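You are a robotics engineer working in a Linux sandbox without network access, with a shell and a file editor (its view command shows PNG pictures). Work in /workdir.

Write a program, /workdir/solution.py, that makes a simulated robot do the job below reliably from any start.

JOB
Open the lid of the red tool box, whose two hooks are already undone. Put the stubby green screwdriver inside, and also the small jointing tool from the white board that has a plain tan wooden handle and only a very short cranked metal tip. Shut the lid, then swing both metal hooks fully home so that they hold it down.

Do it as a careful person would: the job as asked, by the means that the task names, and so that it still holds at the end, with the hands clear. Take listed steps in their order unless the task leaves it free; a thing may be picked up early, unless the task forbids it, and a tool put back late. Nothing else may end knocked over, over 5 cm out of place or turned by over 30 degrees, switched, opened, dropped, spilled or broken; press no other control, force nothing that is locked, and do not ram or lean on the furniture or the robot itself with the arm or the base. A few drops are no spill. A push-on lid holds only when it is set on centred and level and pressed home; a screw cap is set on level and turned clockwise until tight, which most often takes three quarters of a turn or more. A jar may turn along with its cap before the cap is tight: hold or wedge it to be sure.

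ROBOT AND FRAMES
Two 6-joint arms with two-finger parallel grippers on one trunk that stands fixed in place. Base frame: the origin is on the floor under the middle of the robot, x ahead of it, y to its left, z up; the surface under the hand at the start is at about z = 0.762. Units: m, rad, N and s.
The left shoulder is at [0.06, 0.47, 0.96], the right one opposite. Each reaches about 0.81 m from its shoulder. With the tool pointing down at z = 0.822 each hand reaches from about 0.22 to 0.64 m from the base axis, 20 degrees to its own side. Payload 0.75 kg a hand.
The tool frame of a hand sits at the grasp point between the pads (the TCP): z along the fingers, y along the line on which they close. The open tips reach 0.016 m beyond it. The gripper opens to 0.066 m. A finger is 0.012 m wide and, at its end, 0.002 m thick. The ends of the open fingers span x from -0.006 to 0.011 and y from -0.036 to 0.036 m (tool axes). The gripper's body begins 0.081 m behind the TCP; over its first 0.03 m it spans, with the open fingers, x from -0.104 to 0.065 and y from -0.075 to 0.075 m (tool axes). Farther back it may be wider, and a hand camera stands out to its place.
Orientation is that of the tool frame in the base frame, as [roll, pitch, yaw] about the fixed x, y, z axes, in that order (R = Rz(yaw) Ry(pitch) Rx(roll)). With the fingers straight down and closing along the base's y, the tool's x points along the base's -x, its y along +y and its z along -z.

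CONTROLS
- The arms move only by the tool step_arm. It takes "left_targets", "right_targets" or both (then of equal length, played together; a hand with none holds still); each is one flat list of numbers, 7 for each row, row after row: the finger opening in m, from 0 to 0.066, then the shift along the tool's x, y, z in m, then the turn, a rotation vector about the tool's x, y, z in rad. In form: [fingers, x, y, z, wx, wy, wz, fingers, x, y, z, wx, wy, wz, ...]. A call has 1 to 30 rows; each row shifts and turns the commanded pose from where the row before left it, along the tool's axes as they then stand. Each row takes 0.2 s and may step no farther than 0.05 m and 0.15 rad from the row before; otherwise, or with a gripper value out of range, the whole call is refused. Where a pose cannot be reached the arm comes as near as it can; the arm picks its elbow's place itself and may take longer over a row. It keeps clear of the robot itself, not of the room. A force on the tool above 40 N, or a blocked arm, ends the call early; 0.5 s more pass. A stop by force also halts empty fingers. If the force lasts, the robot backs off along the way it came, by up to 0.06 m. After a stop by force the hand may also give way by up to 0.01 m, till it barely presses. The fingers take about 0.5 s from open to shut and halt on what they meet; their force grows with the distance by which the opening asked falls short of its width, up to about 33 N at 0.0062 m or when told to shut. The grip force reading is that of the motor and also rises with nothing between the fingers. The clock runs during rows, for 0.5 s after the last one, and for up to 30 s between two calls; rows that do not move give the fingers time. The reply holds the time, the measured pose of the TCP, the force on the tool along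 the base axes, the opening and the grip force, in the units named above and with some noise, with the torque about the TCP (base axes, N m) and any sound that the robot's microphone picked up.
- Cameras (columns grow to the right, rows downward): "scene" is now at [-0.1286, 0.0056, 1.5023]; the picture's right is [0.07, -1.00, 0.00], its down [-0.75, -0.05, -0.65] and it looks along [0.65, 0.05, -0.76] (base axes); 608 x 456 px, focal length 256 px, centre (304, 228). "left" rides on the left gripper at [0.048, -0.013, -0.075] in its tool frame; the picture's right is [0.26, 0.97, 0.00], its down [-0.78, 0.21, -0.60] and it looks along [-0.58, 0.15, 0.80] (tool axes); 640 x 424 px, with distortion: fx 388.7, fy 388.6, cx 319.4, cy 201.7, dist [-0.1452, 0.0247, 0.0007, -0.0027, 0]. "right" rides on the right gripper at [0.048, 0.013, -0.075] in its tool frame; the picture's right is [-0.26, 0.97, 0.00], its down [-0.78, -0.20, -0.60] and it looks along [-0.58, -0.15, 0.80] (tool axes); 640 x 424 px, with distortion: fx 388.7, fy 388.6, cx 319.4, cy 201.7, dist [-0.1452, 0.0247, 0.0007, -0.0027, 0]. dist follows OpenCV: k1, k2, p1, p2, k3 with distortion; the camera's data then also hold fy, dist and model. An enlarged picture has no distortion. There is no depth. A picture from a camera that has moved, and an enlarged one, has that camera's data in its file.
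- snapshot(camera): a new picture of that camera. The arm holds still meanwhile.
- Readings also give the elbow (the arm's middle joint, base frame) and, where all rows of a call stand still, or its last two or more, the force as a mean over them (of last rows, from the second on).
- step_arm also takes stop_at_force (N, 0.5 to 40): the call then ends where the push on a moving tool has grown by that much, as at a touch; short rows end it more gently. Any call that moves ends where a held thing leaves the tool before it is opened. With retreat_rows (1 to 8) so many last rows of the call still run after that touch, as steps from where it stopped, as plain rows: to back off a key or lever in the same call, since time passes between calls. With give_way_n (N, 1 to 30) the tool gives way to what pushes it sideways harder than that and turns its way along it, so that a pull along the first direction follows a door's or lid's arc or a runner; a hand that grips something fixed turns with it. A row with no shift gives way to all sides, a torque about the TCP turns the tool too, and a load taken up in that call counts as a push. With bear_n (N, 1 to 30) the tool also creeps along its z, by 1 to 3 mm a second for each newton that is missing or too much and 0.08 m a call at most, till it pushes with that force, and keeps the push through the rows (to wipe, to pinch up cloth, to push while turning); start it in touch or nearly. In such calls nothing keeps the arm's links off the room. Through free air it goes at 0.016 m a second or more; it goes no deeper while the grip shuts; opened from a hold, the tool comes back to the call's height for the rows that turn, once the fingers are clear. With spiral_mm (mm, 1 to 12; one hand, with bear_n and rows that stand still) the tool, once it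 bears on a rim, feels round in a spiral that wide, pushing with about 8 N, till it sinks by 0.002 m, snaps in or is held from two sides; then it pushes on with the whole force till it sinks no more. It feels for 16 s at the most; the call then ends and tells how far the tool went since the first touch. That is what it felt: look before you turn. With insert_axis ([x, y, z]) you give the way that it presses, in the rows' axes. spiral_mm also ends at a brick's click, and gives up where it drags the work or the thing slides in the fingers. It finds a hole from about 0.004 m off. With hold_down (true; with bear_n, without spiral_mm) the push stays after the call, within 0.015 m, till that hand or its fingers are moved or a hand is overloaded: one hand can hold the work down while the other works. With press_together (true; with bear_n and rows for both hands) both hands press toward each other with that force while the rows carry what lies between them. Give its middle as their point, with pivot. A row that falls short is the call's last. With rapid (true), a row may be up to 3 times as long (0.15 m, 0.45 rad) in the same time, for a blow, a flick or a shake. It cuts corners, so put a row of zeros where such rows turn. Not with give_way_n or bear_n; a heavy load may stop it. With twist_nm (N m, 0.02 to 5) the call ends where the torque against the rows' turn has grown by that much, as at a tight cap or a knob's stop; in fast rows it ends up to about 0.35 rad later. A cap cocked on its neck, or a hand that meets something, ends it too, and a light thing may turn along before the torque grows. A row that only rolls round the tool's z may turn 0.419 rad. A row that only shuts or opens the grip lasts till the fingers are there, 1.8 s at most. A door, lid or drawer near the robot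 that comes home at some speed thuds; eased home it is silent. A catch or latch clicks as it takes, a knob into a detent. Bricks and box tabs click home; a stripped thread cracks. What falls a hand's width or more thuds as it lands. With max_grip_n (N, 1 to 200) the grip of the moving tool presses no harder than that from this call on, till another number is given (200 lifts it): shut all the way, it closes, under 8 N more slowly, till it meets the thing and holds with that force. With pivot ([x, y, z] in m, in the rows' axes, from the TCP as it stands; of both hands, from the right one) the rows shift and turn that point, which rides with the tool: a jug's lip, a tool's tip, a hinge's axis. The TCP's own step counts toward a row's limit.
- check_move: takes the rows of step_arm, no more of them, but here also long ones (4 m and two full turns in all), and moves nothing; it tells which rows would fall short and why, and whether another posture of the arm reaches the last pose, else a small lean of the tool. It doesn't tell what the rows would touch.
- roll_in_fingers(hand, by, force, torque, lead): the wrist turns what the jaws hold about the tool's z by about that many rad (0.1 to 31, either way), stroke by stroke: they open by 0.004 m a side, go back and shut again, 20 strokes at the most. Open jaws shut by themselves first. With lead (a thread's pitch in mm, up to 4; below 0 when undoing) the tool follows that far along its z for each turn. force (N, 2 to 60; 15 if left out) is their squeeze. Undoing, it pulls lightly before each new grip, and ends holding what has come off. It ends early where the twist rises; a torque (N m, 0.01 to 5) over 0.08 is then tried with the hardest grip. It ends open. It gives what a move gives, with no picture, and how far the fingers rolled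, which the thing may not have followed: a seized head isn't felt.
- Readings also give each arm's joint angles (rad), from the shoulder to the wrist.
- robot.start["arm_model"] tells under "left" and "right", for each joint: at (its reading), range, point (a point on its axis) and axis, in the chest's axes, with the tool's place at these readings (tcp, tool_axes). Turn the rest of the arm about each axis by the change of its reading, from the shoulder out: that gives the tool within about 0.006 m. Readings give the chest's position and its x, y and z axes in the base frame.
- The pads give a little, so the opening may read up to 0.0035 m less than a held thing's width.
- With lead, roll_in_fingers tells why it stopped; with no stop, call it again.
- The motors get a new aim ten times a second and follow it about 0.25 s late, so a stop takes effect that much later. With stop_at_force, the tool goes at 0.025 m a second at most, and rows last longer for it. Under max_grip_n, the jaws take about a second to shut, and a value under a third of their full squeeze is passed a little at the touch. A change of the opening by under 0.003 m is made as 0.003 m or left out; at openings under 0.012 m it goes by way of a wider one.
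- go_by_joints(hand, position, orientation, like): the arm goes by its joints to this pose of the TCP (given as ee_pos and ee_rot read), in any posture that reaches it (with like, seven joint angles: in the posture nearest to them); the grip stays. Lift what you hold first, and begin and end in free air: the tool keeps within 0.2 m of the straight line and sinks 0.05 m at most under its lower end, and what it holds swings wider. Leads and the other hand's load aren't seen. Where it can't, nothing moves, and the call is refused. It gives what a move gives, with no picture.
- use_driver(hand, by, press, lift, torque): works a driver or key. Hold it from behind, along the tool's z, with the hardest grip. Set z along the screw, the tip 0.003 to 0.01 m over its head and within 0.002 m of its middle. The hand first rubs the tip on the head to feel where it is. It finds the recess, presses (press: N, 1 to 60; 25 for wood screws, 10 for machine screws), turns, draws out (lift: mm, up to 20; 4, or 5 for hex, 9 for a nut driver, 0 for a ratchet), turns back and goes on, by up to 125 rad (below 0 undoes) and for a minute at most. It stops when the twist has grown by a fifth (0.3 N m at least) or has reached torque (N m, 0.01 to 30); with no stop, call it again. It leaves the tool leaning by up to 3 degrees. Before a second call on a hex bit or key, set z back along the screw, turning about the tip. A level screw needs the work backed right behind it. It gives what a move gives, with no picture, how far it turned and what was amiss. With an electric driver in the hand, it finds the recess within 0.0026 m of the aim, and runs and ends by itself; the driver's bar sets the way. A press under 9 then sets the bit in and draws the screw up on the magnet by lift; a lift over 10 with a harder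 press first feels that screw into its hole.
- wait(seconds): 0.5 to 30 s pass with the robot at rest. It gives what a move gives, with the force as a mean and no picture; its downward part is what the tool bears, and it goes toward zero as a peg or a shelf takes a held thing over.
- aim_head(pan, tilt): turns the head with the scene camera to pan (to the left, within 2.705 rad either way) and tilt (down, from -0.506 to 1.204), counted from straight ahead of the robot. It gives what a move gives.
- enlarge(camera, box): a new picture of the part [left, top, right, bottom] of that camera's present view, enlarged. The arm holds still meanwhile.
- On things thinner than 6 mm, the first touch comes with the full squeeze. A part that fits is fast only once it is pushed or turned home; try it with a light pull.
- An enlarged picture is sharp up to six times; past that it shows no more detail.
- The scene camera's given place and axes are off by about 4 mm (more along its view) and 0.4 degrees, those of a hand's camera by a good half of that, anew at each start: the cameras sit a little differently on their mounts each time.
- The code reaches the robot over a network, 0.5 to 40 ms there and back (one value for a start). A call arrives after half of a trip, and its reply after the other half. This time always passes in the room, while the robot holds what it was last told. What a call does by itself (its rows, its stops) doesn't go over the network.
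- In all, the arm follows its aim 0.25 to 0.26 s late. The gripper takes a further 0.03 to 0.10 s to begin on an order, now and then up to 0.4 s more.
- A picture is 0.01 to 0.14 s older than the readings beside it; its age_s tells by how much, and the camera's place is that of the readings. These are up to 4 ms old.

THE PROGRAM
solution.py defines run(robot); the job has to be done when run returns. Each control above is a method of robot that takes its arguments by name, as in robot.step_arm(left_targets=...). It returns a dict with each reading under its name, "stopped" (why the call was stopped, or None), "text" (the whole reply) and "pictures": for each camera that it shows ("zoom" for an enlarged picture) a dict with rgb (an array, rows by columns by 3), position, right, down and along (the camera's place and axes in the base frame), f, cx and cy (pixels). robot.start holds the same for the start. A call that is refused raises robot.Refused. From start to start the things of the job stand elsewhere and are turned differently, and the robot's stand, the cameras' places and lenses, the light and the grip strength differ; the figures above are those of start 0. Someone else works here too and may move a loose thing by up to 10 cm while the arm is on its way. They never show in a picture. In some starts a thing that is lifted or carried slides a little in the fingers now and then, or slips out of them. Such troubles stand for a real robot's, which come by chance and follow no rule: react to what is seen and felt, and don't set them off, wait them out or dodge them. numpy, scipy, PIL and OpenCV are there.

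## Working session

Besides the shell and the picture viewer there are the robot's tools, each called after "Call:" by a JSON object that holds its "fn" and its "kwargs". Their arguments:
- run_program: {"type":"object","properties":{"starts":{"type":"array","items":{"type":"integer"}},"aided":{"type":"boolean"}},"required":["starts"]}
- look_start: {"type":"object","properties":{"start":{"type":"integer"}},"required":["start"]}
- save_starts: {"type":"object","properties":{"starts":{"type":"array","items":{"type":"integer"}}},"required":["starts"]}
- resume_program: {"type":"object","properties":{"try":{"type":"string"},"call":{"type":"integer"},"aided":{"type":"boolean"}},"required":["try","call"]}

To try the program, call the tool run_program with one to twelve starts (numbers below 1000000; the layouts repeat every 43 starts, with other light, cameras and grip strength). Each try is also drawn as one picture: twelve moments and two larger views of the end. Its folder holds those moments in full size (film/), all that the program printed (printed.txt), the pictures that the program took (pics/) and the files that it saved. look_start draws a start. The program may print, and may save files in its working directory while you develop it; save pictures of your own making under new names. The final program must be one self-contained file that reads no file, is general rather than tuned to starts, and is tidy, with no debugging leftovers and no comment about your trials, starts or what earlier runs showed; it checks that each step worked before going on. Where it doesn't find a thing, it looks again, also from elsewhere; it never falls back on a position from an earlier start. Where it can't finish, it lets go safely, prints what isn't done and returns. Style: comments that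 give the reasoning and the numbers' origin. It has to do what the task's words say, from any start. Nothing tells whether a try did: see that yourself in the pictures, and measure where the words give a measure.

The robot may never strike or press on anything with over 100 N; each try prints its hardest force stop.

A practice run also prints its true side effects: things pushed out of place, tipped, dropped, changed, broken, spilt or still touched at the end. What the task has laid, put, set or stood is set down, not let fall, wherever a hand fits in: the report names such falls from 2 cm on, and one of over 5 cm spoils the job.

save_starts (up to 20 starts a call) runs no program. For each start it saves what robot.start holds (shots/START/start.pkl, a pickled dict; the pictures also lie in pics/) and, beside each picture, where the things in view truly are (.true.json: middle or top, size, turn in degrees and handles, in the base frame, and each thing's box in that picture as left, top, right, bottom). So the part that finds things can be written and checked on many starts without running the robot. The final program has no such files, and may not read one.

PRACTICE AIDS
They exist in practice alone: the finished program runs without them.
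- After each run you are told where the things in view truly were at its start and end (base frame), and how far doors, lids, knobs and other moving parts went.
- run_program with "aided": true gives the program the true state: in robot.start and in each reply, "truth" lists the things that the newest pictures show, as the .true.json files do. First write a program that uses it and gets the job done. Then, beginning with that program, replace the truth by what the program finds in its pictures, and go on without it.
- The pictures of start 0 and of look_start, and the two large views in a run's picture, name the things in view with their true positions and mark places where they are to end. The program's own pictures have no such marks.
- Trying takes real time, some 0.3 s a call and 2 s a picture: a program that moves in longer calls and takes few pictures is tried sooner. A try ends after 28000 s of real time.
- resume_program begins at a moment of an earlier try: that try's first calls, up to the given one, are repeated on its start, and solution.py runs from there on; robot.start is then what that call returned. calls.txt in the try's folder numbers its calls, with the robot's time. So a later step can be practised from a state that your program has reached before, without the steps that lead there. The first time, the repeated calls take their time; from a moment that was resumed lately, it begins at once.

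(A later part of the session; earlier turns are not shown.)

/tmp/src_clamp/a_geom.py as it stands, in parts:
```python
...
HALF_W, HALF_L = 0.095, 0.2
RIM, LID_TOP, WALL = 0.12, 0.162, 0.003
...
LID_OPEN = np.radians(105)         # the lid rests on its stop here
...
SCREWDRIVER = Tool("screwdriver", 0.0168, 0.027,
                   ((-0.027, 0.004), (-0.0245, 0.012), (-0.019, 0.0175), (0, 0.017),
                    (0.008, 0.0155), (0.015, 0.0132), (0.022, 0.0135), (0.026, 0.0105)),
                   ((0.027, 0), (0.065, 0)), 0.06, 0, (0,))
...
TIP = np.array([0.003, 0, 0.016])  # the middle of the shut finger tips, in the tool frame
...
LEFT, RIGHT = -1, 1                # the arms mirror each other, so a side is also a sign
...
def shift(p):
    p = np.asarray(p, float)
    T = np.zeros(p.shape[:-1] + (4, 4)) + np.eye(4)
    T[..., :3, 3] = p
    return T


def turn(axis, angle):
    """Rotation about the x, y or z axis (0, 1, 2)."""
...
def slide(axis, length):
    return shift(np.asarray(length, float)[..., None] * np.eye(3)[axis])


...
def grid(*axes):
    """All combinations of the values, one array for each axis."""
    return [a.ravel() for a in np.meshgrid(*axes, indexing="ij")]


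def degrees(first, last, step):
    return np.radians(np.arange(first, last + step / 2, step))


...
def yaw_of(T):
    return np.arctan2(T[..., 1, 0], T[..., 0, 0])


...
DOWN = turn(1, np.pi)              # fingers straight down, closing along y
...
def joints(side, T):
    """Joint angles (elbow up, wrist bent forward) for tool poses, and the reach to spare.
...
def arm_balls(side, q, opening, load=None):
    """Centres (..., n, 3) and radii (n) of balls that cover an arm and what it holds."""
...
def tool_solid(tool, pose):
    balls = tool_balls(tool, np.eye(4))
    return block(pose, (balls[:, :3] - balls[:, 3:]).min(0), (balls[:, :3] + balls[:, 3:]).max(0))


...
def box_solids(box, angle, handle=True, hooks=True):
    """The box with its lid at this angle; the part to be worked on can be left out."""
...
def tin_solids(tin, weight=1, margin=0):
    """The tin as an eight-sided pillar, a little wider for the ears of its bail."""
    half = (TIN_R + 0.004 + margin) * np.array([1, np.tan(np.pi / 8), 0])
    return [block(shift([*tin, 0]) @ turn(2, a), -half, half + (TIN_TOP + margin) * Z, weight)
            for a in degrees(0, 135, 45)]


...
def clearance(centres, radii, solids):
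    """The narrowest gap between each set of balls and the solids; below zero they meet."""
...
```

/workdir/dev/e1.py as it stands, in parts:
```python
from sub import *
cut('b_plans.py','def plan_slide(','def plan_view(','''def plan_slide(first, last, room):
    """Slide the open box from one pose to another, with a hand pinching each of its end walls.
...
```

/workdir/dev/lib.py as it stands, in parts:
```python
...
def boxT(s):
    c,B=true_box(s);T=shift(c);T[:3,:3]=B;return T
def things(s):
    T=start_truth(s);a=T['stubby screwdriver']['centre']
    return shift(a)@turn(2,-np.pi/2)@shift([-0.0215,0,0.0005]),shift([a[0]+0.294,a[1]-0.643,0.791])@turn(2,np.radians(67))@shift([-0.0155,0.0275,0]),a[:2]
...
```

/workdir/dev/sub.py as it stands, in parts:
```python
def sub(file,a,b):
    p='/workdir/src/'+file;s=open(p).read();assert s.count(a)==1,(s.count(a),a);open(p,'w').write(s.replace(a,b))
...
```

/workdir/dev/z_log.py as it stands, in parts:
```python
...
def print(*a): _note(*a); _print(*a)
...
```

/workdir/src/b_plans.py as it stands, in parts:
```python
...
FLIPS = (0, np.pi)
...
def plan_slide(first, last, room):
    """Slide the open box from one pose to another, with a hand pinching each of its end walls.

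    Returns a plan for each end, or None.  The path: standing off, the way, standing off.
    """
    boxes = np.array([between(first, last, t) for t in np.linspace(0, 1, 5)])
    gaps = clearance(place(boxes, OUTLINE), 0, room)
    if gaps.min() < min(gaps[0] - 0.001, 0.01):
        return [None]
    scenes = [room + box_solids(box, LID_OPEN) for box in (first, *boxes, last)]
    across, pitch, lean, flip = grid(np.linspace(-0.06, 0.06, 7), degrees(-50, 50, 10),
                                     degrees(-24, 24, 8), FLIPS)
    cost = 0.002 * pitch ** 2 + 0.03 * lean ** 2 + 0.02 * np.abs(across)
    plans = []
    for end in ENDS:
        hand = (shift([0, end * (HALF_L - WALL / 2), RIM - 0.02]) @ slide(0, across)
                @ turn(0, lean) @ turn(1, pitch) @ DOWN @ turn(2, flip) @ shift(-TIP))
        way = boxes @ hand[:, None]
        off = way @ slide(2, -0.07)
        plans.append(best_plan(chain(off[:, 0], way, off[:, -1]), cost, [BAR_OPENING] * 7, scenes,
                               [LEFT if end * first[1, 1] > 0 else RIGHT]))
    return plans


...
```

```bash
cd /workdir && sed -n 341,700p src/f_job.py
```

```text
        pose = self.places[tool]
        search = ToolSearch(picture, tool, pose[:3, 3], 0.013)
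        score, state = search.matches(yaw_of(pose) + degrees(-10, 10, 5), [pose[2, 2] < 0])[0]
        note("  spot", round(float(score), 2), state, ((state[:3] - pose[:3, 3]) @ pose[:3, :3] * 1000).round(1))
        if score < least:
            self.lose(tool, pose)
            raise Trouble(f"the {tool.name} is not where it was")
        self.places[tool] = lying(tool, state)

    def lose(self, tool, pose):
        self.places.pop(tool, None)
        self.lost[tool] = pose[:3, 3]

    def stow_plan(self, tool, box, enough=0.012):
        """After a miss the fingers try another site, as something may lie beside the first."""
        site = (0, 0.5, -0.5)[self.misses[tool] % 3]
        return plan_stow(tool, self.places[tool], box, self.room_for(tool, box), site, enough)

    def pick(self, tool, plan):
        side, arm, pose = plan.side, self.arms[plan.side], self.places[tool]
        path, near = inv(pose) @ plan.path, joints(side, plan.path[0])[0]
        self.spot(tool, self.view(side, pose[:3, 3], 0.25, near=near), 0.42)
        # The nearer pictures show only a part of the tool, but from much the posture of the
        # grip, so that the arm's own error cancels.
        self.travel(side, self.places[tool] @ path[0])
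        self.spot(tool, self.look(side), 0.37)
        self.way_out = [partial(self.arms.follow, side, self.places[tool] @ path[1::-1], 2 * SLOW)]
        self.arms.settle(side, self.places[tool] @ path[1], 0.004)
        self.spot(tool, self.look(side), 0.33)
        pose = self.places[tool]
        path = pose @ path
        self.lose(tool, pose)
        self.misses[tool] += 1
        self.way_out = self.letting_go(side, plan.opening, path[2::-1])
        self.arms.open(side, plan.opening)
        self.arms.settle(side, between(path[1], path[2], 0.25))
        self.arms.lower(side, path[2:3])
        width = self.arms.grip(side, 0)
        note("grip", tool.name, width)
        if not holds(tool, width):
            raise Trouble(f"the fingers missed the {tool.name}")
        self.misses[tool] -= 1
        grasp = grasp_of(pose, arm.pose)
        arm.load = tool_balls(tool, inv(grasp))
        self.held = Held(tool, side, grasp, np.array([path[3], path[1], arm.pose]), plan.opening)
        self.leave([partial(self.arms.follow, side, path[2:], 2 * SLOW)])

    def check_grip(self):
        """Tells whether a tool is still between the fingers, and forgets it if it isn't."""
        if self.held:
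            arm = self.arms[self.held.side]
            if not holds(self.held.tool, self.arms.grip(arm.side, 0)):
                self.lose(self.held.tool, arm.pose)
                self.held = arm.load = None
        return bool(self.held)

    def lay(self, way, opening):
        """Lowers the held tool along a way, from the first pose of it, and lets go."""
        tool, side, grasp = self.held[:3]
        arm = self.arms[side]
        self.way_out = [partial(self.arms.follow, side, way[::-1], 2 * SLOW)]
        self.arms.settle(side, way[0], 0.005)
        self.arms.lower(side, way[1:], 1.5 * SLOW)
        if not self.check_grip():
            raise Trouble(f"the {tool.name} has slipped out of the fingers")
        laid = arm.pose @ inv(grasp)
        self.held = arm.load = None
        self.lost[tool] = laid[:3, 3]
        self.leave(self.letting_go(side, opening, way[::-1]))
        return laid

    def put(self):
        """Lays the held tool in the box, and looks that it is there."""
        tool, side, grasp, way_back, opening = self.held
        if self.in_box(way_back[-1, :3, 3]):       # it had fallen in: it is only set down afresh
            laid = self.put_back()
        else:
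            plan = self.lid and plan_put(tool, grasp, self.box, self.room_for(tool, self.box), side)
            if not plan:
                self.put_back()
                raise Trouble(f"the {tool.name} can't be laid in the box as it was held")
            laid = self.lay(self.approach(side, plan.path[::-1], 0), plan.opening)
        self.stowed[tool] = inv(self.box) @ laid
        middle = np.r_[laid[:2, 3], TABLE + WALL + tool.radius]
        picture = self.view(side, middle, 0.3)
        self.learn(picture)
        score, state = ToolSearch(picture, tool, middle, 0.08).matches(degrees(0, 355, 5),
                                                                       tool.overs, 3)[0]
        note("  inside", round(float(score), 2), state)
        pose = lying(tool, state) if score > LIKELY else self.find(tool)
        if pose is None:
            print(f"The {tool.name} was laid on the box's floor, but is not to be seen there.")
        elif self.in_box(pose[:3, 3]):
            self.stowed[tool] = inv(self.box) @ pose
        else:
            del self.stowed[tool]
            self.places[tool] = pose
            raise Trouble(f"the {tool.name} has not stayed in the box")

    def put_back(self):
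        self.travel(self.held.side, self.held.way_back[0])
        return self.lay(self.held.way_back, self.held.opening)

    def stow(self, tool):
        fallen_in = self.in_box(self.places[tool][:3, 3])
        _, plan = self.stow_plan(tool, self.box)
        if fallen_in and (not plan or self.misses[tool] > 2):      # no hand fits in there
            self.stowed[tool] = inv(self.box) @ self.places.pop(tool)
        elif plan:
            self.pick(tool, plan)
            self.put()
        else:
            self.lose(tool, self.places[tool])
            raise Trouble(f"no hand can both take the {tool.name} and lay it in the box")

    # ------------------------------------------------------------ the hooks
    def hook_angle(self, end):
        """Measures a hook's angle, with the scene camera if that faces it, else with a hand's."""
        target = place(self.box, [[HALF_W + 0.01, end * (HOOK_Y + 0.015), HOOK_Z + 0.03]])[0]
        if self.box[0, 0] < 0:
            self.park()
            picture = self.zoom(target, 0.12)
        else:
            side = LEFT if end * self.box[1, 1] > 0 else RIGHT
            self.park(-side)
            picture = self.view(side, target, 0.2, -self.box[:3, 0] - Z)
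        self.learn(picture)
        scores = hook_scores(picture, self.box, end)
        note("hook", end, scores.max().round(2), np.median(scores).round(2), scores.argmax() - 10)
        return np.radians(scores.argmax() - 10)

    def shut_hook(self, end):
        plan = plan_hook(self.box, self.room(0.6), end)
        if plan.merit < -0.01:
            raise Trouble("a hook is out of reach")
        side = plan.side
        path = self.approach(side, plan.path, OPEN)
        inward = -end * self.box[:3, 1]
        back = shift(-0.012 * inward) @ path[-1]
        self.way_out = [partial(self.arms.follow, side, path[::-1])]
        self.arms.move(side, between(path[0], path[1], 0.4))
        self.arms.settle(side, path[1], 0.003)
        self.arms.move(side, path[2:-1])
        self.pushes[end] += 1
        beyond = 0.005 + 0.003 * self.pushes[end]
        self.arms.move(side, [path[-1], shift(beyond * inward) @ path[-1]], pressing=True)
        note("hook pressed", (self.arms[side].pose[:3, 3] - path[-1, :3, 3]) @ self.box[:3, :3] * 1000)
        self.leave([partial(self.arms.move, side, [back, back @ slide(2, -0.06)], 2 * SLOW)])
        self.estimate.loosen_box(0.003)
        if self.hook_angle(end) > np.radians(6):
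            raise Trouble("a hook is not fully home")
        self.hooked.add(end)

    # ------------------------------------------------------------ sliding the box
    def slide_plan(self, goal):
        """The squeezing hands give way and sag by about 10 mm, so the tin is given that margin."""
        return plan_slide(self.box, goal, self.lid, self.room(margin=0.01))

    def ease(self, box, work):
        """The merit of the best way to do a piece of work with the box standing here."""
        if work == SLIDE:
            return self.slide_plan(box)[0] + 0.003
        if work == LID:
            return plan_lid(box, self.room())[0]
        if work in ENDS:                   # a finger that grazes the box still pushes the hook
            return plan_hook(box, self.room(0.6), work).merit + 0.005
        return 1 if self.in_box(self.places[work][:3, 3]) else self.stow_plan(work, box, 0.009)[0]

    def in_place(self, box, share):
        """Whether the box has used no more than this share of the 5 cm and 30 degrees allowed."""
        distance, angle = apart(self.home, box)
        return distance < share * 0.05 and angle < share * np.radians(30)

    def stands(self):
        """Other places for the box as (cost, pose), the cheapest first.

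        A slide costs 6 mm of merit and 3 mm for each 0.1 m of the way; from afar the box has to
        be slid back as well.  It stays on the bench, and no nearer the board than it was.
        """
        x, y, yaw = grid(np.linspace(-0.12, 0.02, 8), np.linspace(-0.08, 0.08, 9), degrees(-48, 48, 6))
        boxes = shift(np.c_[x, y, 0 * x]) @ self.home @ turn(2, yaw)
        then = place(boxes, OUTLINE)
        free = ((boxes[:, 0, 3] - HALF_W > min(self.edge, self.home[0, 3] - HALF_W - 0.02))
                & (then[..., 0].max(1) < place(self.home, OUTLINE)[:, 0].max() + 0.005))
        far = np.linalg.norm(then - place(self.box, OUTLINE), axis=2).mean(1)
        return sorted(((0.006 + 0.03 * way + 0.006 * (not self.in_place(box, 0.83)), box)
                       for way, box in zip(far[free], boxes[free]) if way > 0.015),
                      key=lambda stand: stand[0])

    def make_room(self, works):
        """Slides the box if the work that is left goes badly where it stands.  Tells if it did.

        A place is worth the least merit of that work, up to 9 mm.  If no place will do for all
        of it, one is sought for the next piece alone.
        """
        def worth(box, wanted, to_beat):
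            least = 0.009
            for work in list(wanted):
                least = min(least, 1 if work == SLIDE and box is here else self.ease(box, work))
                if least <= to_beat:       # at the next place this is likely to fail again
                    wanted.sort(key=lambda other: other != work)
                    break
            return least

        here = self.box
        for wanted in ([SLIDE, *works], [SLIDE, works[0]]):
            best = max(worth(here, wanted, -0.012) - 0.002 * self.setbacks, -0.012)
            goal = None
            for cost, stand in self.stands():
                if 0.009 - cost > best:
                    value = worth(stand, wanted, best + cost) - cost
                    best, goal = (value, stand) if value > best else (best, goal)
            if best > -0.012:
                break
        note("room", works if 0 else len(works), round(best * 1000), goal is not None and (twist(inv(here) @ goal)[[0, 1, 5]] * [1000, 1000, 57.3]).round())
        if goal is not None:
            self.slide_box(goal)
        return goal is not None

    def restore_box(self):
        """Slides the box back to where it belongs, or as far that way as the hands can follow."""
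        for share in (1, 0.9, 0.8, 0.65, 0.5):
            goal = between(self.box, self.home, share)
            if self.ease(goal, SLIDE) > 0.003:
                return self.slide_box(goal)
        raise Trouble("the box can't be slid back")

    def slide_box(self, goal):
        _, plans = self.slide_plan(goal)
        first = self.box
        for plan in plans:
            self.arms.grip(plan.side, 0, 10)
            self.travel(plan.side, plan.path[0])
        self.check_box(self.zoom(self.box[:3, 3] + 0.1 * Z, 0.27))
        if apart(first, self.box)[0] > 0.008:
            raise Trouble("the box has been moved")
        self.way_out = [self.arms.unclamp]
        self.arms.play({plan.side: self.arms[plan.side].along(plan.path[1]) for plan in plans}, SLOW)
        self.last_seen = None
        for _ in range(3):                 # further goes make up for what the box has trailed
            self.arms.clamp()
            note("clamped", self.robot.last['left_force'], self.robot.last['right_force'], [(place(inv(self.box) @ a.pose, [TIP])[0] * 1000).round() for a in self.arms.values()])
            self.arms.carry(np.array([between(self.box, goal, t) for t in np.linspace(0.2, 1, 5)])
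                            @ inv(self.box))
            self.estimate.set_box(goal, 0.012)
            self.check_box(self.zoom(goal[:3, 3] + 0.1 * Z, 0.27))
            distance, angle = apart(self.box, goal)
            note("slide", round(distance * 1000), np.degrees(angle).round(1), self.robot.last['left_force'], self.robot.last['right_force'], [(place(inv(self.box) @ a.pose, [TIP])[0] * 1000).round() for a in self.arms.values()])
            if not 0.008 < distance + HALF_L * angle < 0.035:      # there, or the tips slip
                break
        self.leave()
        self.estimate.loosen_box(0.003)

    # ------------------------------------------------------------ the order of things
    def do(self, work):
        if work in TOOLS:
            self.stow(work)
        elif work in ENDS:
            self.shut_hook(work)
        elif self.lid:
            self.shut_lid()
        else:
            self.open_lid()

    def advance(self):
        """Looks how things stand and does the next step.  Tells whether all is done."""
        self.check_grip()
        self.leave()
        if self.held:
            self.put()
        self.survey()
        missing = tuple(tool for tool in TOOLS if tool not in self.stowed)
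        undone = tuple(end for end in ENDS if end not in self.hooked)
        works = ((*missing, LID) if self.lid else (LID, *missing) * bool(missing)) + undone
        unplaced = [tool for tool in missing if tool not in self.places]
        if not self.calibrated:
            self.calibrate()
        elif unplaced:
            pose = self.find(unplaced[0])
            if pose is None:
                raise Trouble(f"the {unplaced[0].name} is not to be seen")
            self.places[unplaced[0]] = pose
        elif works:
            if not self.make_room(works):
                self.setbacks += 1
                self.do(works[0])
            self.setbacks = 0
        elif not self.in_place(self.box, 0.92):
            self.restore_box()
        else:
            return True
        return False

    def give_up(self):
        """Sets down what is held, takes the hands away and says what is left to do."""
        for step in (self.leave, lambda: self.check_grip() and self.put_back(), self.leave, self.park):
            with suppress(Trouble):
                step()
        left = [f"put the {tool.name} in the box" for tool in TOOLS if tool not in self.stowed]
        left += ["shut the lid"] * bool(left or self.lid)
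        left += ["swing the hooks home"] * (len(self.hooked) < len(ENDS))
        print("Not done:", ", ".join(left or ["slide the box back to its place"]))


def run(robot):
    job = Job(robot)
    troubles = []
    for _ in range(70):                    # the job takes about a dozen steps if nothing goes amiss
        try:
            if job.advance():
                print("Both tools are in the box; the lid is shut and both hooks are home.")
                return
            troubles.append(None)
        except Trouble as trouble:
            print(f"Trying again, as {trouble}.")
            troubles.append(str(trouble))
            if troubles[-8:].count(troubles[-1]) > 3:
                break
    job.give_up()
```

```bash
cd /workdir && cat src/c_sight.py; cat dev/z_log.py; cat dev/m3.py dev/m4.py dev/lib.py dev/sub.py
```

```text
# ---------------------------------------------------------------- pictures
HEAD = 0                           # the scene camera, beside LEFT and RIGHT


class Picture:
    """A picture with its lens, its camera's given pose and the best estimate of the true one."""

    def __init__(self, data, camera, motors):
        self.rgb, self.camera, self.motors = data["rgb"], camera, motors
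        self.given = shift(data["position"])
        axes = np.array([data["right"], data["down"], data["along"]]).T
        self.given[:3, :3] = Rotation.from_matrix(axes).as_matrix()
        self.pose = self.given
        self.focal = np.array([data["f"], data.get("fy", data["f"])])
        self.centre = np.array([data["cx"], data["cy"]]) - 0.5
        self.dist = np.array(data.get("dist", np.zeros(5)), float)
        # The square root evens out contrast between the lamps' glare and the shadows.
        self.tone = cv2.GaussianBlur(np.sqrt(self.rgb.astype(np.float32) + 4), (0, 0), 1.0)
        self.free = np.ones(self.rgb.shape[:2], np.float32)

    @property
    def eye(self):
        return self.pose[:3, 3]

    def pixels(self, points, pose=None):
        pose = self.pose if pose is None else pose
        d = (points - pose[:3, 3]) @ pose[:3, :3]
        depth = np.maximum(d[..., 2], 1e-4)
        x, y = d[..., 0] / depth, d[..., 1] / depth
        k1, k2, p1, p2 = self.dist[:4]
        r = np.minimum(x * x + y * y, 2)           # the lens model holds only near the picture
        k = 1 + r * (k1 + r * k2)
        tangential = np.minimum(r, 1) < 1
        uv = np.stack([x * k + tangential * (2 * p1 * x * y + p2 * (r + 2 * x * x)),
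                       y * k + tangential * (2 * p2 * x * y + p1 * (r + 2 * y * y))], -1)
        return np.clip(uv * self.focal + self.centre, -1e4, 1e4)

    def rays(self, uv):
        """Unit lines of sight through pixels (n, 2)."""
        flat = cv2.undistortPoints(((uv - self.centre) / self.focal)[:, None], np.eye(3), self.dist)
        return unit(np.c_[flat[:, 0], np.ones(len(uv))]) @ self.pose[:3, :3].T

    def mask(self, centres, radii):
        """Marks what these balls cover, with a margin that grows with their distance."""
        height, width = self.free.shape
        u, v = np.meshgrid(np.arange(1.5, width, 4), np.arange(1.5, height, 4))
        far = np.linalg.norm(centres - self.eye, axis=1)
        radii = radii + 0.002 + 0.015 * far
        ahead = far > radii + 0.012                # the camera itself sits within some
        cosines = self.rays(np.c_[u.ravel(), v.ravel()]) @ unit(centres - self.eye)[ahead].T
        covered = (cosines > np.sqrt(1 - (radii / far)[ahead] ** 2)).any(1).reshape(u.shape)
        self.free = cv2.resize(np.float32(~covered), (width, height))

    def shows(self, points):
        return sample(self.free, self.pixels(points)) > 0.99

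    def from_above(self, middle, radius, pixel):
        """What a camera in the same place would see of a level square if it looked straight down."""
        steps = np.arange(-radius, radius, pixel)
        x, y = np.meshgrid(middle[0] + steps, middle[1] - steps)
        uv = self.pixels(np.stack([x, y, 0 * x + middle[2]], -1))
        blur = 0.4 * pixel * self.focal[0] / np.linalg.norm(middle - self.eye)
        top = Picture(dict(rgb=sample(cv2.GaussianBlur(self.rgb, (0, 0), blur), uv),
                           position=self.eye, right=X, down=-Y, along=-Z,
                           f=(self.eye[2] - middle[2]) / pixel,
                           cx=(self.eye[0] - x[0, 0]) / pixel + 0.5,
                           cy=(y[0, 0] - self.eye[1]) / pixel + 0.5), self.camera, self.motors)
        top.free = cv2.erode(sample(self.free, uv), np.ones((3, 3)))
        return top

    def normals(self, points, ways):
        """Pixels of points on edges, and the directions across those edges in the picture."""
        uv = self.pixels(points)
        along = unit(self.pixels(points + 1e-4 * ways) - uv + 1e-12)
        return uv, along[..., ::-1] * [1, -1]

    def edge_maps(self, slack):
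        """Edge strength, 0 to 1, across each of 12 directions, within slack pixels."""
        gx, gy = (cv2.Sobel(self.tone, -1, *d) / 4 for d in ((1, 0), (0, 1)))
        maps = []
        for a in degrees(0, 165, 15):
            c, s = np.float32([np.cos(a), np.sin(a)])
            across = np.linalg.norm(gx * c + gy * s, axis=2)
            across = np.maximum(across - np.linalg.norm(gy * c - gx * s, axis=2), 0)
            strength = np.where(self.free > 0.99, across / (across + 1), 0.15)
            maps.append(cv2.dilate(strength, np.ones((2 * slack + 1,) * 2, np.uint8)))
        return np.array(maps)

    def edge_strength(self, maps, points, ways):
        uv, normal = self.normals(points, ways)
        u, v = np.moveaxis(np.rint(uv).astype(int), -1, 0)
        inside = (u >= 0) & (v >= 0) & (u < maps.shape[2]) & (v < maps.shape[1])
        return np.where(inside, maps[direction_bins(normal), v * inside, u * inside], 0.15)

    def redness(self):
        """Red over green: the box's paint keeps this under the blue lamp as under the orange."""
        red, green = self.tone[..., 0] ** 2, self.tone[..., 1] ** 2
        return (red - green) / (red + green + 20)


def direction_bins(normals):
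    return np.rint(np.arctan2(normals[..., 1], normals[..., 0]) * 12 / np.pi).astype(int) % 12


def sample(image, uv, outside=0):
    """The image's values at pixels (..., 2)."""
    flat = np.float32(uv).reshape(-1, 2)
    padded = np.resize(flat, (len(flat) // 1000 + 1, 1000, 2))
    values = cv2.remap(image, padded, None, cv2.INTER_LINEAR, borderValue=(outside,) * 4)
    return values.reshape(-1, *image.shape[2:])[:len(flat)].reshape(uv.shape[:-1] + image.shape[2:])


def hidden(eye, points, solids):
    """Whether a solid stands between the eye and each point."""
    result = np.zeros(len(points), bool)
    for into, half, _ in solids:
        start = into[:3, :3] @ eye + into[:3, 3]
        way = place(into, points) - start + 1e-12
        near, far = np.sort([(-half - start) / way, (half - start) / way], 0)
        result |= (near.max(1) < np.minimum(far.min(1), 0.99)) & (far.min(1) > 0)
    return result


def cuboid_edges(T, low, high, eye, step, radius=0.0):
    """Points on the edges of a cuboid that face the eye, and those edges' directions."""
    eye = place(inv(T), [eye])[0]
    low, high = np.minimum(low, high), np.maximum(low, high)
    points, ways = [], []
    for a, sb, sc in itertools.product(range(3), (-1, 1), (-1, 1)):
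        way, faces = np.eye(3)[a], np.eye(3)[[(a + 1) % 3, (a + 2) % 3]] * [[sb], [sc]]
        out = faces.sum(0)
        corner = np.where(out > 0, high, low) * np.abs(out)
        facing = faces @ (eye - corner) > 0
        if facing.any():
            # A rounded edge shows its middle between two faces, else where sight grazes it.
            bulge = unit(out if facing.all() else np.cross(way, eye - corner))
            bulge *= np.sign(bulge @ out)
            t = np.arange(low[a] + 2 * radius + step / 2, high[a] - 2 * radius, step)
            points.append(corner + radius * (bulge - out) + np.outer(t, way))
            ways.append(np.tile(way, (len(t), 1)))
    return place(T, np.concatenate(points)), np.concatenate(ways) @ T[:3, :3].T


def box_parts(box, angle):
    """The box as one cuboid, or as two with its lid open."""
    w, l = HALF_W, HALF_L
    if angle == 0:
        return [(box, (-w, -l, 0), (w, l, LID_TOP))]
    return [(box, (-w, -l, 0), (w, l, RIM)),
            (box @ lid_pose(angle), (-w, -l, RIM), (w, l, LID_TOP))]


def box_edges(box, angle, eye, step, others=()):
    parts = box_parts(box, angle)
    edges = []
    for part in parts:
        points, ways = cuboid_edges(*part, eye, step, 0.004)
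        seen = ~hidden(eye, points, [block(*p) for p in parts if p is not part] + list(others))
        edges.append(np.c_[points, ways][seen])
    return np.hsplit(np.concatenate(edges), 2)


def box_scores(picture, maps, angle, box, moves):
    """How well the picture fits the box when that is shifted by each of these moves (n, 3).

    Its edges should be edges in the picture, with red inside them.
    """
    red = np.clip(picture.redness(), 0, 0.35) * picture.free + 0.1 * (1 - picture.free)
    points, ways = box_edges(box, angle, picture.eye, 0.025)
    lattice = np.array(grid((0.12, 0.88), np.linspace(0.04, 0.96, 7), (0.12, 0.88))).T
    inside = np.concatenate([place(T, low + lattice * np.subtract(high, low))
                             for T, low, high in box_parts(box, angle)])
    return (picture.edge_strength(maps, points + moves[:, None], ways).mean(1)
            + 1.5 * sample(red, picture.pixels(inside + moves[:, None])).mean(1))


def search_box(picture, angle):
    """The best match for the box anywhere within reach, as (score, x, y, yaw)."""

    def best(maps, x, y, yaw, moves):
        scores = box_scores(picture, maps, angle, on_bench(x, y, yaw), moves)
        return scores.max(), *((x, y) + moves[scores.argmax(), :2]), yaw

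    scale = picture.focal[0] / 256
    coarse, fine = picture.edge_maps(round(2 * scale)), picture.edge_maps(round(0.7 * scale))
    far = np.array(grid(np.arange(-0.14, 0.26, 0.014), np.arange(-0.45, 0.45, 0.014), [0])).T
    near = np.array(grid(*[np.linspace(-0.02, 0.02, 11)] * 2, [0])).T
    found = sorted(best(coarse, 0.4, 0, yaw, far) for yaw in degrees(-90, 266 if angle else 86, 4))
    return max(best(fine, x, y, yaw + by, near)
               for _, x, y, yaw in found[-6:] for by in degrees(-3, 3, 1.5))


def lid_seen(picture, box):
    """Whether the picture fits the box better with its lid shut or wide open: that angle."""
    maps = picture.edge_maps(4)
    near = np.array(grid(*[np.linspace(-0.02, 0.02, 9)] * 2, [0])).T
    scores = [box_scores(picture, maps, angle, box, near).max() for angle in (0, LID_OPEN)]
    note("lid", np.round(scores, 2))
    return LID_OPEN * np.argmax(scores)


def hook_scores(picture, box, end):
    """How well the picture's edges fit a hook at each whole degree from -10 to 90."""
    maps = picture.edge_maps(1)
    scores = []
    for angle in degrees(-10, 90, 1):
        T = box @ hook_pose(end, angle)
        edges = [cuboid_edges(T, low, high, picture.eye, 0.002)
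                 for low, high in HOOK_PARTS * [1, end, 1]]
        points, ways = (np.concatenate(e) for e in zip(*edges))
        scores.append(picture.edge_strength(maps, points, ways).mean())
    return np.array(scores)


# ---------------------------------------------------------------- what is truly where
class Estimate:
    """A Kalman filter for the box's pose and for the errors of the cameras and the arms.

    The hands lie some degrees from where their motors say.  An offset on each joint accounts
    for that, and every picture of the box, whose shape is known, tells something about them.
    """
    BOX = slice(0, 3)
    MOUNT = {HEAD: slice(3, 9), LEFT: slice(9, 15), RIGHT: slice(15, 21)}
    JOINTS = {LEFT: slice(21, 27), RIGHT: slice(27, 33)}

    def __init__(self):
        self.x = np.zeros(33)
        head = [0.004, 0.004, 0.006] + [0.007] * 3
        hand = [0.002] * 3 + [0.004] * 3
        offsets = [0.014, 0.008, 0.012, 0.035, 0.028, 0.028]       # the wrist's are the larger
        self.P = np.diag(np.r_[1, 1, 1, head, hand, hand, offsets, offsets] ** 2)
        self.random = np.random.default_rng(0)

    @property
    def box(self):
        return on_bench(*self.x[self.BOX])

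    def offsets(self, side):
        return self.x[self.JOINTS[side]]

    def set_box(self, box, spread):
        self.x[self.BOX] = *box[:2, 3], yaw_of(box)
        self.P[self.BOX] = self.P[:, self.BOX] = 0
        self.loosen_box(spread)

    def loosen_box(self, spread):
        """The box may have slid by about so much, at its middle and at its ends."""
        self.P[self.BOX, self.BOX] += np.diag([spread, spread, spread / HALF_L]) ** 2

    def camera(self, picture, x=None):
        x, side = self.x if x is None else x, picture.camera
        pose = picture.given @ nudge(x[self.MOUNT[side]])
        if side == HEAD:
            return pose
        true = tool_pose(side, picture.motors + x[self.JOINTS[side]])
        return true @ inv(tool_pose(side, picture.motors)) @ pose

    def learn(self, picture, angle, others):
        """Fits the box's edges in a picture and takes that in.  Tells whether they fitted."""
        if picture.camera != HEAD:         # the offsets drift a little with posture and load
            joints_ = self.JOINTS[picture.camera]
            self.P[joints_, joints_] += 0.002 ** 2 * np.eye(6)

        def seen_from(x):
            return inv(on_bench(*x[self.BOX])) @ self.camera(picture, x)

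        back = inv(seen_from(self.x))
        H = np.array([twist(seen_from(self.x + d) @ back) for d in 1e-6 * np.eye(33)]).T / 1e-6
        S = H @ self.P @ H.T + np.diag([0.0005] * 3 + [0.001] * 3) ** 2
        fit = self.fit(picture, angle, others, S)
        if fit:
            gain = self.P @ H.T @ inv(S)
            self.x += gain @ fit[0]
            self.P -= gain @ (S - fit[1]) @ gain.T
        picture.pose = self.camera(picture)
        return bool(fit)

    def fit(self, picture, angle, others, S):
        """The camera's shift and turn in the box's frame, and their covariance, from prior S."""
        box, given, root = self.box, self.camera(picture), np.linalg.cholesky(S)

        def posed(z):                      # z counts in standard deviations
            return box @ nudge(root @ z) @ inv(box) @ given

        z = np.zeros(6)
        for reach in (None, 10, 4, 3):
            picture.pose = posed(z)
            step = 4 * max(np.linalg.norm(picture.eye - box[:3, 3]) - 0.1, 0.15) / picture.focal[0]
            points, ways = box_edges(box, angle, picture.eye, step, others)
            shown = picture.shows(points)
            if shown.sum() < 30:
                return None
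            points, ways = points[shown], ways[shown]
            uv, normal = picture.normals(points, ways)
            J = np.array([((picture.pixels(points, posed(z + d)) - uv) * normal).sum(1)
                          for d in 1e-3 * np.eye(6)]).T / 1e-3
            span = reach or int(np.clip(3 * np.linalg.norm(J, axis=1).max(), 8, 80))
            strength = edge_profiles(picture, uv, normal, span)
            if reach is None:
                z = self.search(strength, J, span)
                continue
            # The strongest edge near each point, to a fraction of a pixel.
            at = np.argmax(strength - 0.1 * np.linspace(-1, 1, 2 * span + 1) ** 2, 1)
            rows, inner = np.arange(len(at)), np.clip(at, 1, 2 * span - 1)
            a, b, c = (strength[rows, inner + k] for k in (-1, 0, 1))
            good = (at == inner) & (b > 0.35)
            off = inner - span + np.clip(0.5 * (a - c) / (a - 2 * b + c - 1e-9), -1, 1)
            change = np.zeros(6)
            for scale in np.geomspace(span / 2, 1, 8):
                agree = good / (1 + ((off - J @ change) / scale) ** 2) ** 2
                # Neighbouring points err alike, so each counts as if it were 3 px uncertain.
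                A = J.T @ (agree[:, None] * J) / 9 + np.eye(6)
                change = np.linalg.solve(A, J.T @ (agree * off) / 9 - z)
            z = z + change
        self.support = (agree > 0.3).mean(), len(agree), np.linalg.norm(z)
        if (agree > 0.3).mean() < 0.4 or np.linalg.norm(z) > 7:
            return None
        return root @ z, root @ inv(A) @ root.T

    def search(self, strength, J, span):
        """Random search, narrowing in rounds, for the pose that puts most points on edges."""
        poses = self.random.normal(size=(8000, 6)) * 1.2
        for width, spread in ((9, 0.3), (7, 0.2), (5, 0.1), (3, 0.05), (3, 0.03), (1, 0)):
            table = np.pad(maximum_filter1d(strength, width, axis=1), ((0, 0), (1, 1)),
                           constant_values=0.25)
            at = np.clip(np.rint(poses @ J.T).astype(int) + span + 1, 0, 2 * span + 2)
            score = table[np.arange(len(J)), at].sum(1) - (poses ** 2).sum(1)
            best = poses[np.argsort(-score)[:40]]
            poses = np.r_[best, np.repeat(best, 60, 0) + self.random.normal(size=(2400, 6)) * spread]
        return best[0]


def edge_profiles(picture, uv, normal, span):
    """Edge strength, 0 to 1, at each pixel within span across the given edge points."""
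    line = uv[:, None] + normal[:, None] * np.arange(-span - 1, span + 2)[:, None]
    along = normal[:, None, ::-1] * [2, -2]
    tone = sum(sample(picture.tone, line + k * along) for k in (-1, 0, 1)) / 3
    contrast = np.linalg.norm(tone[:, 2:] - tone[:, :-2], axis=2)
    free = sample(picture.free, line) > 0.99
    return np.where(free[:, 2:] & free[:, :-2], contrast / (contrast + 1), 0.25)


# ======== development only: logging ========
import pickle, time, traceback
LOG = []; WHAT = ['']; TRUTH = {}; CALLS = [0]
np.set_printoptions(precision=3, suppress=True, linewidth=160)
def _note(*a):
    with open('notes.txt', 'a') as f: f.write('[%d] ' % CALLS[0] + ' '.join(str(x) for x in a) + '\n')
_print = print; note = _note
def print(*a): _note(*a); _print(*a)
class Spy:
    def __init__(s, r): s.r = r; s.start = r.start; s.Refused = r.Refused; s.eat(r.start)
    def eat(s, rep):
        for t in rep.get('truth') or []:
            old = TRUTH.get(t['name']); TRUTH[t['name']] = t; t['call'] = CALLS[0]
            if old and 'centre' in t and t['name'] not in ('tool box lid',) and 'hook' not in t['name'] and np.linalg.norm(np.subtract(old['centre'], t['centre'])) > 0.006: _note('  truth', t['name'], old['centre'], '->', t['centre'], t.get('yaw'))
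    def __getattr__(s, n):
        def f(**k):
            CALLS[0] += 1; rep = getattr(s.r, n)(**k); s.eat(rep)
            if rep.get('stopped'): _note('STOPPED', rep['stopped'])
            for l in rep['text'].split('\n'):
                if any(w in l for w in ('sound', 'heard', 'hear', 'short')): _note('TEXT', l[:200])
            if n == 'step_arm':
                s.last = rep
                F = max(np.linalg.norm(rep[h + '_force']) for h in ('left', 'right'))
                if F > 30: _note('force', round(F))
            return rep
        return f
def _wrap(cls, name, fmt=None):
    old = getattr(cls, name)
    def f(self, *a, **k):
        t = time.process_time()
        if not fmt: WHAT[0] = name + ''.join(' ' + x.name for x in a if hasattr(x, 'name')); _note('>', name, *[getattr(x, 'name', x) for x in a if not isinstance(x, (np.ndarray, Plan))])
        r = old(self, *a, **k)
        if fmt: fmt(self, r, *a, **k)
        return r
    setattr(cls, name, f)
def _dev(self, p, data, camera):
    LOG.append(dict(call=CALLS[0], data={k: v for k, v in data.items() if k != 'rgb'}, jpg=cv2.imencode('.png', data['rgb'])[1], camera=camera, motors=p.motors, pose=p.pose, x=self.estimate.x.copy(), P=self.estimate.P.copy(), free=np.packbits(p.free > 0.99), lid=self.lid, truth=dict(TRUTH), places={t.name: p for t, p in self.places.items()}, tin=self.tin, held=self.held and (self.held.tool.name, self.held.side, self.held.grasp), hands={s: (a.pose, a.width) for s, a in self.arms.items()}, box=self.box, what=WHAT[0]))
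    p.entry = LOG[-1]
def _learn(self, ok, p):
    e = ''
    if 'tool box' in TRUTH: e = ((self.box[:2, 3] - TRUTH['tool box']['centre'][:2]) * 1000).round(1), 'lid', TRUTH['tool box lid']['now']
    p.entry['pose'] = p.pose; p.entry['box'] = self.box
    _note('  learn', p.camera, ok, np.round(getattr(self.estimate, 'support', 0), 2), 'box', self.estimate.x[:2].round(4), np.degrees(self.estimate.x[2]).round(1), e); self.estimate.support = 0
_wrap(Job, 'develop', _dev); _wrap(Job, 'learn', _learn)
_wrap(Arms, 'settle', lambda s, r, side, *a, **k: _note('  settle', side, round(r * 1000, 1)))
for n in ('survey', 'open_lid', 'shut_lid', 'pick', 'put', 'find', 'shut_hook', 'slide_box', 'calibrate', 'stow', 'take_handle', 'hook_angle'): _wrap(Job, n)
_run = run
def run(robot):
    try: _run(Spy(robot))
    except Exception: _print(traceback.format_exc()[-700:]); _note(traceback.format_exc())
    finally: pickle.dump(LOG, open('log.pkl', 'wb')); _note('cpu', round(time.process_time()))
from lib import *
for s,dx,dy,da in [(0,0,0,6),(0,0,0,12),(4,0,0,18),(4,-20,0,12),(6,-40,0,-12),(10,0,-20,24),(21,0,20,24),(21,-20,0,24),(23,0,0,12),(23,-20,0,6),(25,0,0,12),(25,-20,20,6),(20,-40,0,0),(39,-20,0,-6),(15,0,0,-12),(35,0,0,-12),(34,0,0,-12)]:
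    home=boxT(s);sd,jt,tin=things(s);goal=on_bench(home[0,3]+dx/1000,home[1,3]+dy/1000,yaw_of(home)+np.radians(da))
    t=time.time();plans=plan_slide(home,goal,BODY+tin_solids(tin,1,0)+[tool_solid(SCREWDRIVER,sd)]+[slab(TABLE)])
    line='%d %d %d %d:'%(s,dx,dy,da)
    for p in plans:
        if p:
            q,sp=joints(p.side,p.path);h=inv(home)@p.path[1]
            line+=' | %s m %.0f at %.0f dir %s sp %.0f tin %.0f'%(NAME[p.side][0],p.merit*1000,place(h,[TIP])[0,0]*1000,h[:3,2].round(1),sp.min()*1000,clearance(*arm_balls(p.side,q,0.04),tin_solids(tin)).min()*1000)
        else: line+=' | none'
    print(line,'%.1fs'%(time.time()-t))
from lib import *
import lib
class J(Job):
    def __init__(j,s):
        j.estimate=Estimate();j.home=boxT(s);j.estimate.set_box(j.home,0.001);sd,jt,j.tin=things(s);j.tin=np.array(j.tin)
        j.places={SCREWDRIVER:sd,JOINTER:jt};j.stowed={};j.lid=0;j.misses=dict.fromkeys(TOOLS,0);j.setbacks=0;j.edge=j.tin[0]-0.165;j.n={}
    def ease(j,box,w):
        t=time.time();r=Job.ease(j,box,w);k=getattr(w,'name',w);a=j.n.setdefault(k,[0,0]);a[0]+=1;a[1]+=round(time.time()-t,1);return r
    def slide_box(j,goal):
        m,plans=j.slide_plan(goal)
        print('   goal',((goal-j.home)[:2,3]*1000).round(),np.degrees(yaw_of(inv(j.home)@goal)).round(),'slide %.0f'%(m*1000),[(place(inv(j.home)@p.path[1],[TIP])[0,::2]*1000).round() for p in plans],[round(Job.ease(j,goal,w)*1000) for w in (LID,*TOOLS,*ENDS)])
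if __name__=='__main__':
  for s in [0,4,6,10,21,23,25,20,39,2][int(sys.argv[1])::2]:
    j=J(s);t=time.time();r=j.make_room((LID,*TOOLS,*ENDS));print(s,r,'%.0fs'%(time.time()-t),{k:v[0] for k,v in j.n.items()},flush=True)
import sys,time,pickle,glob,json,os
exec(''.join(open(f).read() for f in sorted(glob.glob('/workdir/src/[a-y]_*.py'))))
from util import true_box,start_truth,montage,label,loadpic
np.set_printoptions(precision=3,suppress=True,linewidth=160)
def boxT(s):
    c,B=true_box(s);T=shift(c);T[:3,:3]=B;return T
def things(s):
    T=start_truth(s);a=T['stubby screwdriver']['centre']
    return shift(a)@turn(2,-np.pi/2)@shift([-0.0215,0,0.0005]),shift([a[0]+0.294,a[1]-0.643,0.791])@turn(2,np.radians(67))@shift([-0.0155,0.0275,0]),a[:2]
def motors_of(r,side):
    T=shift(r[NAME[side]+'_ee_pos']);T[:3,:3]=Rotation.from_euler('xyz',r[NAME[side]+'_ee_rot']).as_matrix();return joints(side,T)[0]
def mkpic(data,cam,r):
    p=Picture(data,cam,motors_of(r,cam) if cam else None)
    b=[arm_balls(s,motors_of(r,s),r[NAME[s]+'_grip_width']) for s in(LEFT,RIGHT)];p.mask(*(np.concatenate(x) for x in zip(*b)));return p
def dots(im,p,P,col=(0,255,0),r=1):
    for u,v in p.pixels(P):cv2.circle(im,(int(u*16),int(v*16)),r*12,col,-1,cv2.LINE_AA,4)
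def show(p):
    im=p.rgb.copy();im[cv2.morphologyEx(np.uint8(p.free>0.99),cv2.MORPH_GRADIENT,np.ones((2,2)))>0]=(0,255,255);return im
note=lambda *a:None
def entries(run):
    return pickle.load(open(glob.glob(f'/workdir/runs/{run}/log.pkl')[0],'rb'))
def epic(e):
    d=dict(e['data']);d['rgb']=cv2.imdecode(e['jpg'],1);p=Picture(d,e['camera'],e['motors']);p.pose=e['pose']
    h,w=p.free.shape;p.free=np.unpackbits(e['free'])[:h*w].reshape(h,w).astype(np.float32);return p
def truepose(e,tool):
    if tool is SCREWDRIVER:
        t=e['truth']['stubby screwdriver'];return shift(t['centre'])@turn(2,np.radians(t['yaw']))@shift([-0.0195,0,0.0005])
    t=e['truth']['short jointer'];return shift(t['centre'])@turn(2,np.radians(t['yaw']))@shift([-0.02,0.0173,-0.001])@turn(2,-0.089)
def topview(p,T,hx,hy,res):
    A,B=np.meshgrid(np.arange(*hx,res),-np.arange(*hy,res))
    return sample(p.rgb,p.pixels(place(T,np.c_[A.ravel(),B.ravel(),0*A.ravel()]))).reshape(*A.shape,3)
def sub(file,a,b):
    p='/workdir/src/'+file;s=open(p).read();assert s.count(a)==1,(s.count(a),a);open(p,'w').write(s.replace(a,b))
def cut(file,first,last,b):
    "replace from `first` up to (not including) `last`"
    p='/workdir/src/'+file;s=open(p).read();assert s.count(first)==1,first;i=s.index(first);j=s.index(last,i) if last else len(s);open(p,'w').write(s[:i]+b+s[j:])
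```

```bash
cd /workdir/dev && cat > g.py <<'E'
from lib import *
for s in [0,4,6,10,21,23,25,20,39,15,34,35]:
    b=boxT(s);sd,jt,tin=things(s);print(s,b[:2,3].round(3),np.degrees(yaw_of(b)).round(),'tin',np.round(tin,3),'jt',jt[:2,3].round(3))
E
OMP_NUM_THREADS=1 python g.py; OMP_NUM_THREADS=1 python m3.py; ls ../shots/21/pics; cat z_slide.py
```

```text
0 [0.407 0.034] -17.0 tin [0.38 0.41] jt [ 0.643 -0.237]
4 [ 0.388 -0.139] -21.0 tin [0.38 0.21] jt [ 0.643 -0.437]
6 [ 0.415 -0.211] 37.0 tin [0.43 0.16] jt [ 0.693 -0.487]
10 [0.376 0.058] -39.0 tin [0.38 0.36] jt [ 0.643 -0.287]
21 [ 0.412 -0.232] -21.0 tin [0.38 0.11] jt [ 0.643 -0.537]
23 [ 0.366 -0.136] -21.0 tin [0.38 0.21] jt [ 0.643 -0.437]
25 [ 0.445 -0.15 ] -10.0 tin [0.38 0.21] jt [ 0.643 -0.437]
20 [ 0.446 -0.123] 13.0 tin [0.48 0.21] jt [ 0.743 -0.437]
39 [ 0.413 -0.161] 20.0 tin [0.38 0.26] jt [ 0.643 -0.387]
15 [ 0.404 -0.068] 13.0 tin [0.38 0.31] jt [ 0.643 -0.337]
34 [ 0.365 -0.082] 22.0 tin [0.38 0.26] jt [ 0.643 -0.387]
35 [ 0.419 -0.084] 11.0 tin [0.38 0.31] jt [ 0.643 -0.337]
0 0 0 6: | r m 22 at -0 dir [ 0. -0. -1.] sp 93 tin 402 | l m 22 at -0 dir [ 0. -0. -1.] sp 75 tin 46 0.0s
0 0 0 12: | r m 22 at -0 dir [ 0. -0. -1.] sp 88 tin 402 | l m 22 at -0 dir [ 0. -0. -1.] sp 75 tin 41 0.0s
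4 0 0 18: | r m 22 at 0 dir [ 0. -0. -1.] sp 75 tin 372 | l m 16 at 40 dir [ 0.3 -0.  -0.9] sp 22 tin 17 0.0s
4 -20 0 12: | r m 22 at 0 dir [ 0. -0. -1.] sp 75 tin 372 | l m 16 at 40 dir [ 0.3 -0.  -0.9] sp 22 tin 17 0.0s
6 -40 0 -12: | r m 22 at 0 dir [ 0. -0. -1.] sp 65 tin 370 | l m 21 at -0 dir [-0.2 -0.1 -1. ] sp 31 tin 71 0.0s
10 0 -20 24: | r m 22 at -0 dir [ 0. -0. -1.] sp 99 tin 306 | l m 18 at 0 dir [ 0.   0.1 -1. ] sp 45 tin 12 0.0s
21 0 20 24: | r m 22 at -0 dir [ 0.  0. -1.] sp 71 tin 361 | none 0.0s
21 -20 0 24: | r m 22 at -0 dir [ 0.  0. -1.] sp 71 tin 364 | none 0.0s
23 0 0 12: | r m 22 at 0 dir [ 0. -0. -1.] sp 67 tin 371 | l m 22 at 0 dir [ 0.2 -0.  -1. ] sp 31 tin 20 0.0s
23 -20 0 6: | r m 22 at 0 dir [ 0. -0. -1.] sp 66 tin 371 | l m 22 at 0 dir [ 0.2 -0.  -1. ] sp 31 tin 22 0.0s
25 0 0 12: | r m 22 at 0 dir [ 0.  0. -1.] sp 96 tin 393 | l m 20 at -20 dir [ 0.2 -0.1 -1. ] sp 36 tin 15 0.0s
25 -20 20 6: | r m 22 at 0 dir [ 0.  0. -1.] sp 96 tin 377 | l m 13 at 0 dir [ 0.3  0.  -0.9] sp 36 tin 13 0.0s
20 -40 0 0: | r m 22 at 0 dir [ 0.  0. -1.] sp 85 tin 362 | l m 22 at 0 dir [ 0.2  0.  -1. ] sp 49 tin 42 0.0s
39 -20 0 -6: | r m 22 at -0 dir [ 0.  0. -1.] sp 92 tin 447 | l m 22 at 0 dir [ 0.2  0.  -1. ] sp 36 tin 82 0.0s
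15 0 0 -12: | r m 22 at 0 dir [ 0.  0. -1.] sp 91 tin 410 | l m 22 at 0 dir [ 0.  0. -1.] sp 69 tin 42 0.0s
35 0 0 -12: | r m 22 at -0 dir [ 0. -0. -1.] sp 91 tin 429 | l m 22 at -0 dir [ 0. -0. -1.] sp 43 tin 53 0.0s
34 0 0 -12: | r m 22 at 0 dir [ 0. -0. -1.] sp 94 tin 361 | l m 22 at -0 dir [ 0. -0. -1.] sp 89 tin 20 0.0s
000_left.json
000_left.png
000_left.true.json
000_right.json
000_right.png
000_right.true.json
000_scene.json
000_scene.png
000_scene.true.json

GOALS = {(407, 34): (0, 0, 6), (415, -211): (-40, 0, -12), (412, -232): (-20, 0, 24), (445, -150): (-20, 20, 6), (388, -139): (0, 0, 12), (376, 58): (0, -20, 24), (366, -136): (-20, 0, 6), (446, -123): (-60, 0, 0)}
def _run(robot):
    job = Job(robot)
    job.survey(); job.calibrate(); job.survey()
    job.places[SCREWDRIVER] = shift([*job.tin, 0.939]) @ turn(2, -np.pi / 2) @ shift([-0.0215, 0, 0.0005])
    dx, dy, da = GOALS[min(GOALS, key=lambda k: np.linalg.norm(k - job.box[:2, 3] * 1000))]
    for goal in (shift([dx / 1000, dy / 1000, 0]) @ job.home @ turn(2, np.radians(da)), job.home):
        m = job.slide_plan(goal)[0]; note('merit', round(m * 1000), (twist(inv(job.box) @ goal)[[0, 1, 5]] * [1000, 1000, 57.3]).round())
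        if m < -0.5: continue
        try: job.slide_box(goal)
        except Trouble as t: note('trouble', t)
        job.leave(); job.survey()
        note('RESULT', (twist(inv(goal) @ job.box)[[0, 1, 5]] * [1000, 1000, 57.3]).round())
```

View /workdir/shots/21/pics/000_scene.png

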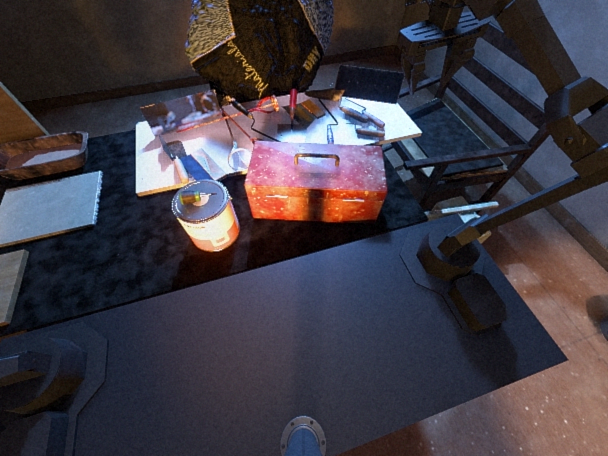

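```bash
cd /workdir/dev && python - <<'E'
from sub import *
sub('b_plans.py',"degrees(-24, 24, 8), FLIPS)\n    cost = 0.002 * pitch ** 2 + 0.03 * lean ** 2","degrees(-40, 40, 8), FLIPS)\n    cost = 0.002 * pitch ** 2 + 0.03 * lean ** 2")
E
OMP_NUM_THREADS=1 python m3.py | grep -E '^(21|4|6) '
```

```text
4 0 0 18: | r m 22 at 0 dir [ 0. -0. -1.] sp 75 tin 372 | l m 16 at 40 dir [ 0.3 -0.  -0.9] sp 22 tin 17 0.0s
4 -20 0 12: | r m 22 at 0 dir [ 0. -0. -1.] sp 75 tin 372 | l m 16 at 40 dir [ 0.3 -0.  -0.9] sp 22 tin 17 0.0s
6 -40 0 -12: | r m 22 at 0 dir [ 0. -0. -1.] sp 65 tin 370 | l m 21 at -0 dir [-0.2 -0.1 -1. ] sp 31 tin 71 0.0s
21 0 20 24: | r m 22 at -0 dir [ 0.  0. -1.] sp 71 tin 361 | none 0.0s
21 -20 0 24: | r m 22 at -0 dir [ 0.  0. -1.] sp 71 tin 364 | none 0.0s
```

```bash
cd /workdir/dev && cat > g.py <<'E'
from lib import *
s=21;home=boxT(s);sd,jt,tin=things(s)
if home[0,0]<0: print('flip')
across,pitch,lean,flip=grid(np.linspace(-0.08,0.08,9),degrees(-60,60,10),degrees(-48,48,8),FLIPS)
hand=home@(shift([0,(HALF_L-WALL/2),RIM-0.02])@slide(0,across)@turn(0,lean)@turn(1,pitch)@DOWN@turn(2,flip)@shift(-TIP))
q,sp=joints(LEFT,hand)
B=arm_balls(LEFT,q,0.04)
gb=clearance(*B,box_solids(home,LID_OPEN));gt=clearance(*B,tin_solids(tin)+[tool_solid(SCREWDRIVER,sd)])
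m=np.minimum(np.minimum(gb,gt),sp+0.005)
for i in np.argsort(-m)[:10]:print(across[i].round(2),np.degrees([pitch[i],lean[i],flip[i]]).round(),(np.array([sp[i],gb[i],gt[i]])*1000).round())
E
OMP_NUM_THREADS=1 python g.py
```

```text
0.04 [-30. -24.   0.] [ 8. 11. 13.]
0.04 [-30. -32.   0.] [20.  8. 11.]
0.06 [-30. -32.   0.] [ 2.  8. 31.]
0.02 [-20. -32.   0.] [8. 8. 6.]
0.06 [-30. -40.   0.] [11.  6. 28.]
0.04 [-30. -40.   0.] [30.  6. 10.]
0.08 [-40. -40.   0.] [17.  6. 14.]
0.06 [-40. -40.   0.] [15.  6.  7.]
0.02 [-20. -40.   0.] [19.  6.  7.]
0.06 [-40. -32.   0.] [24.  6. 17.]
```

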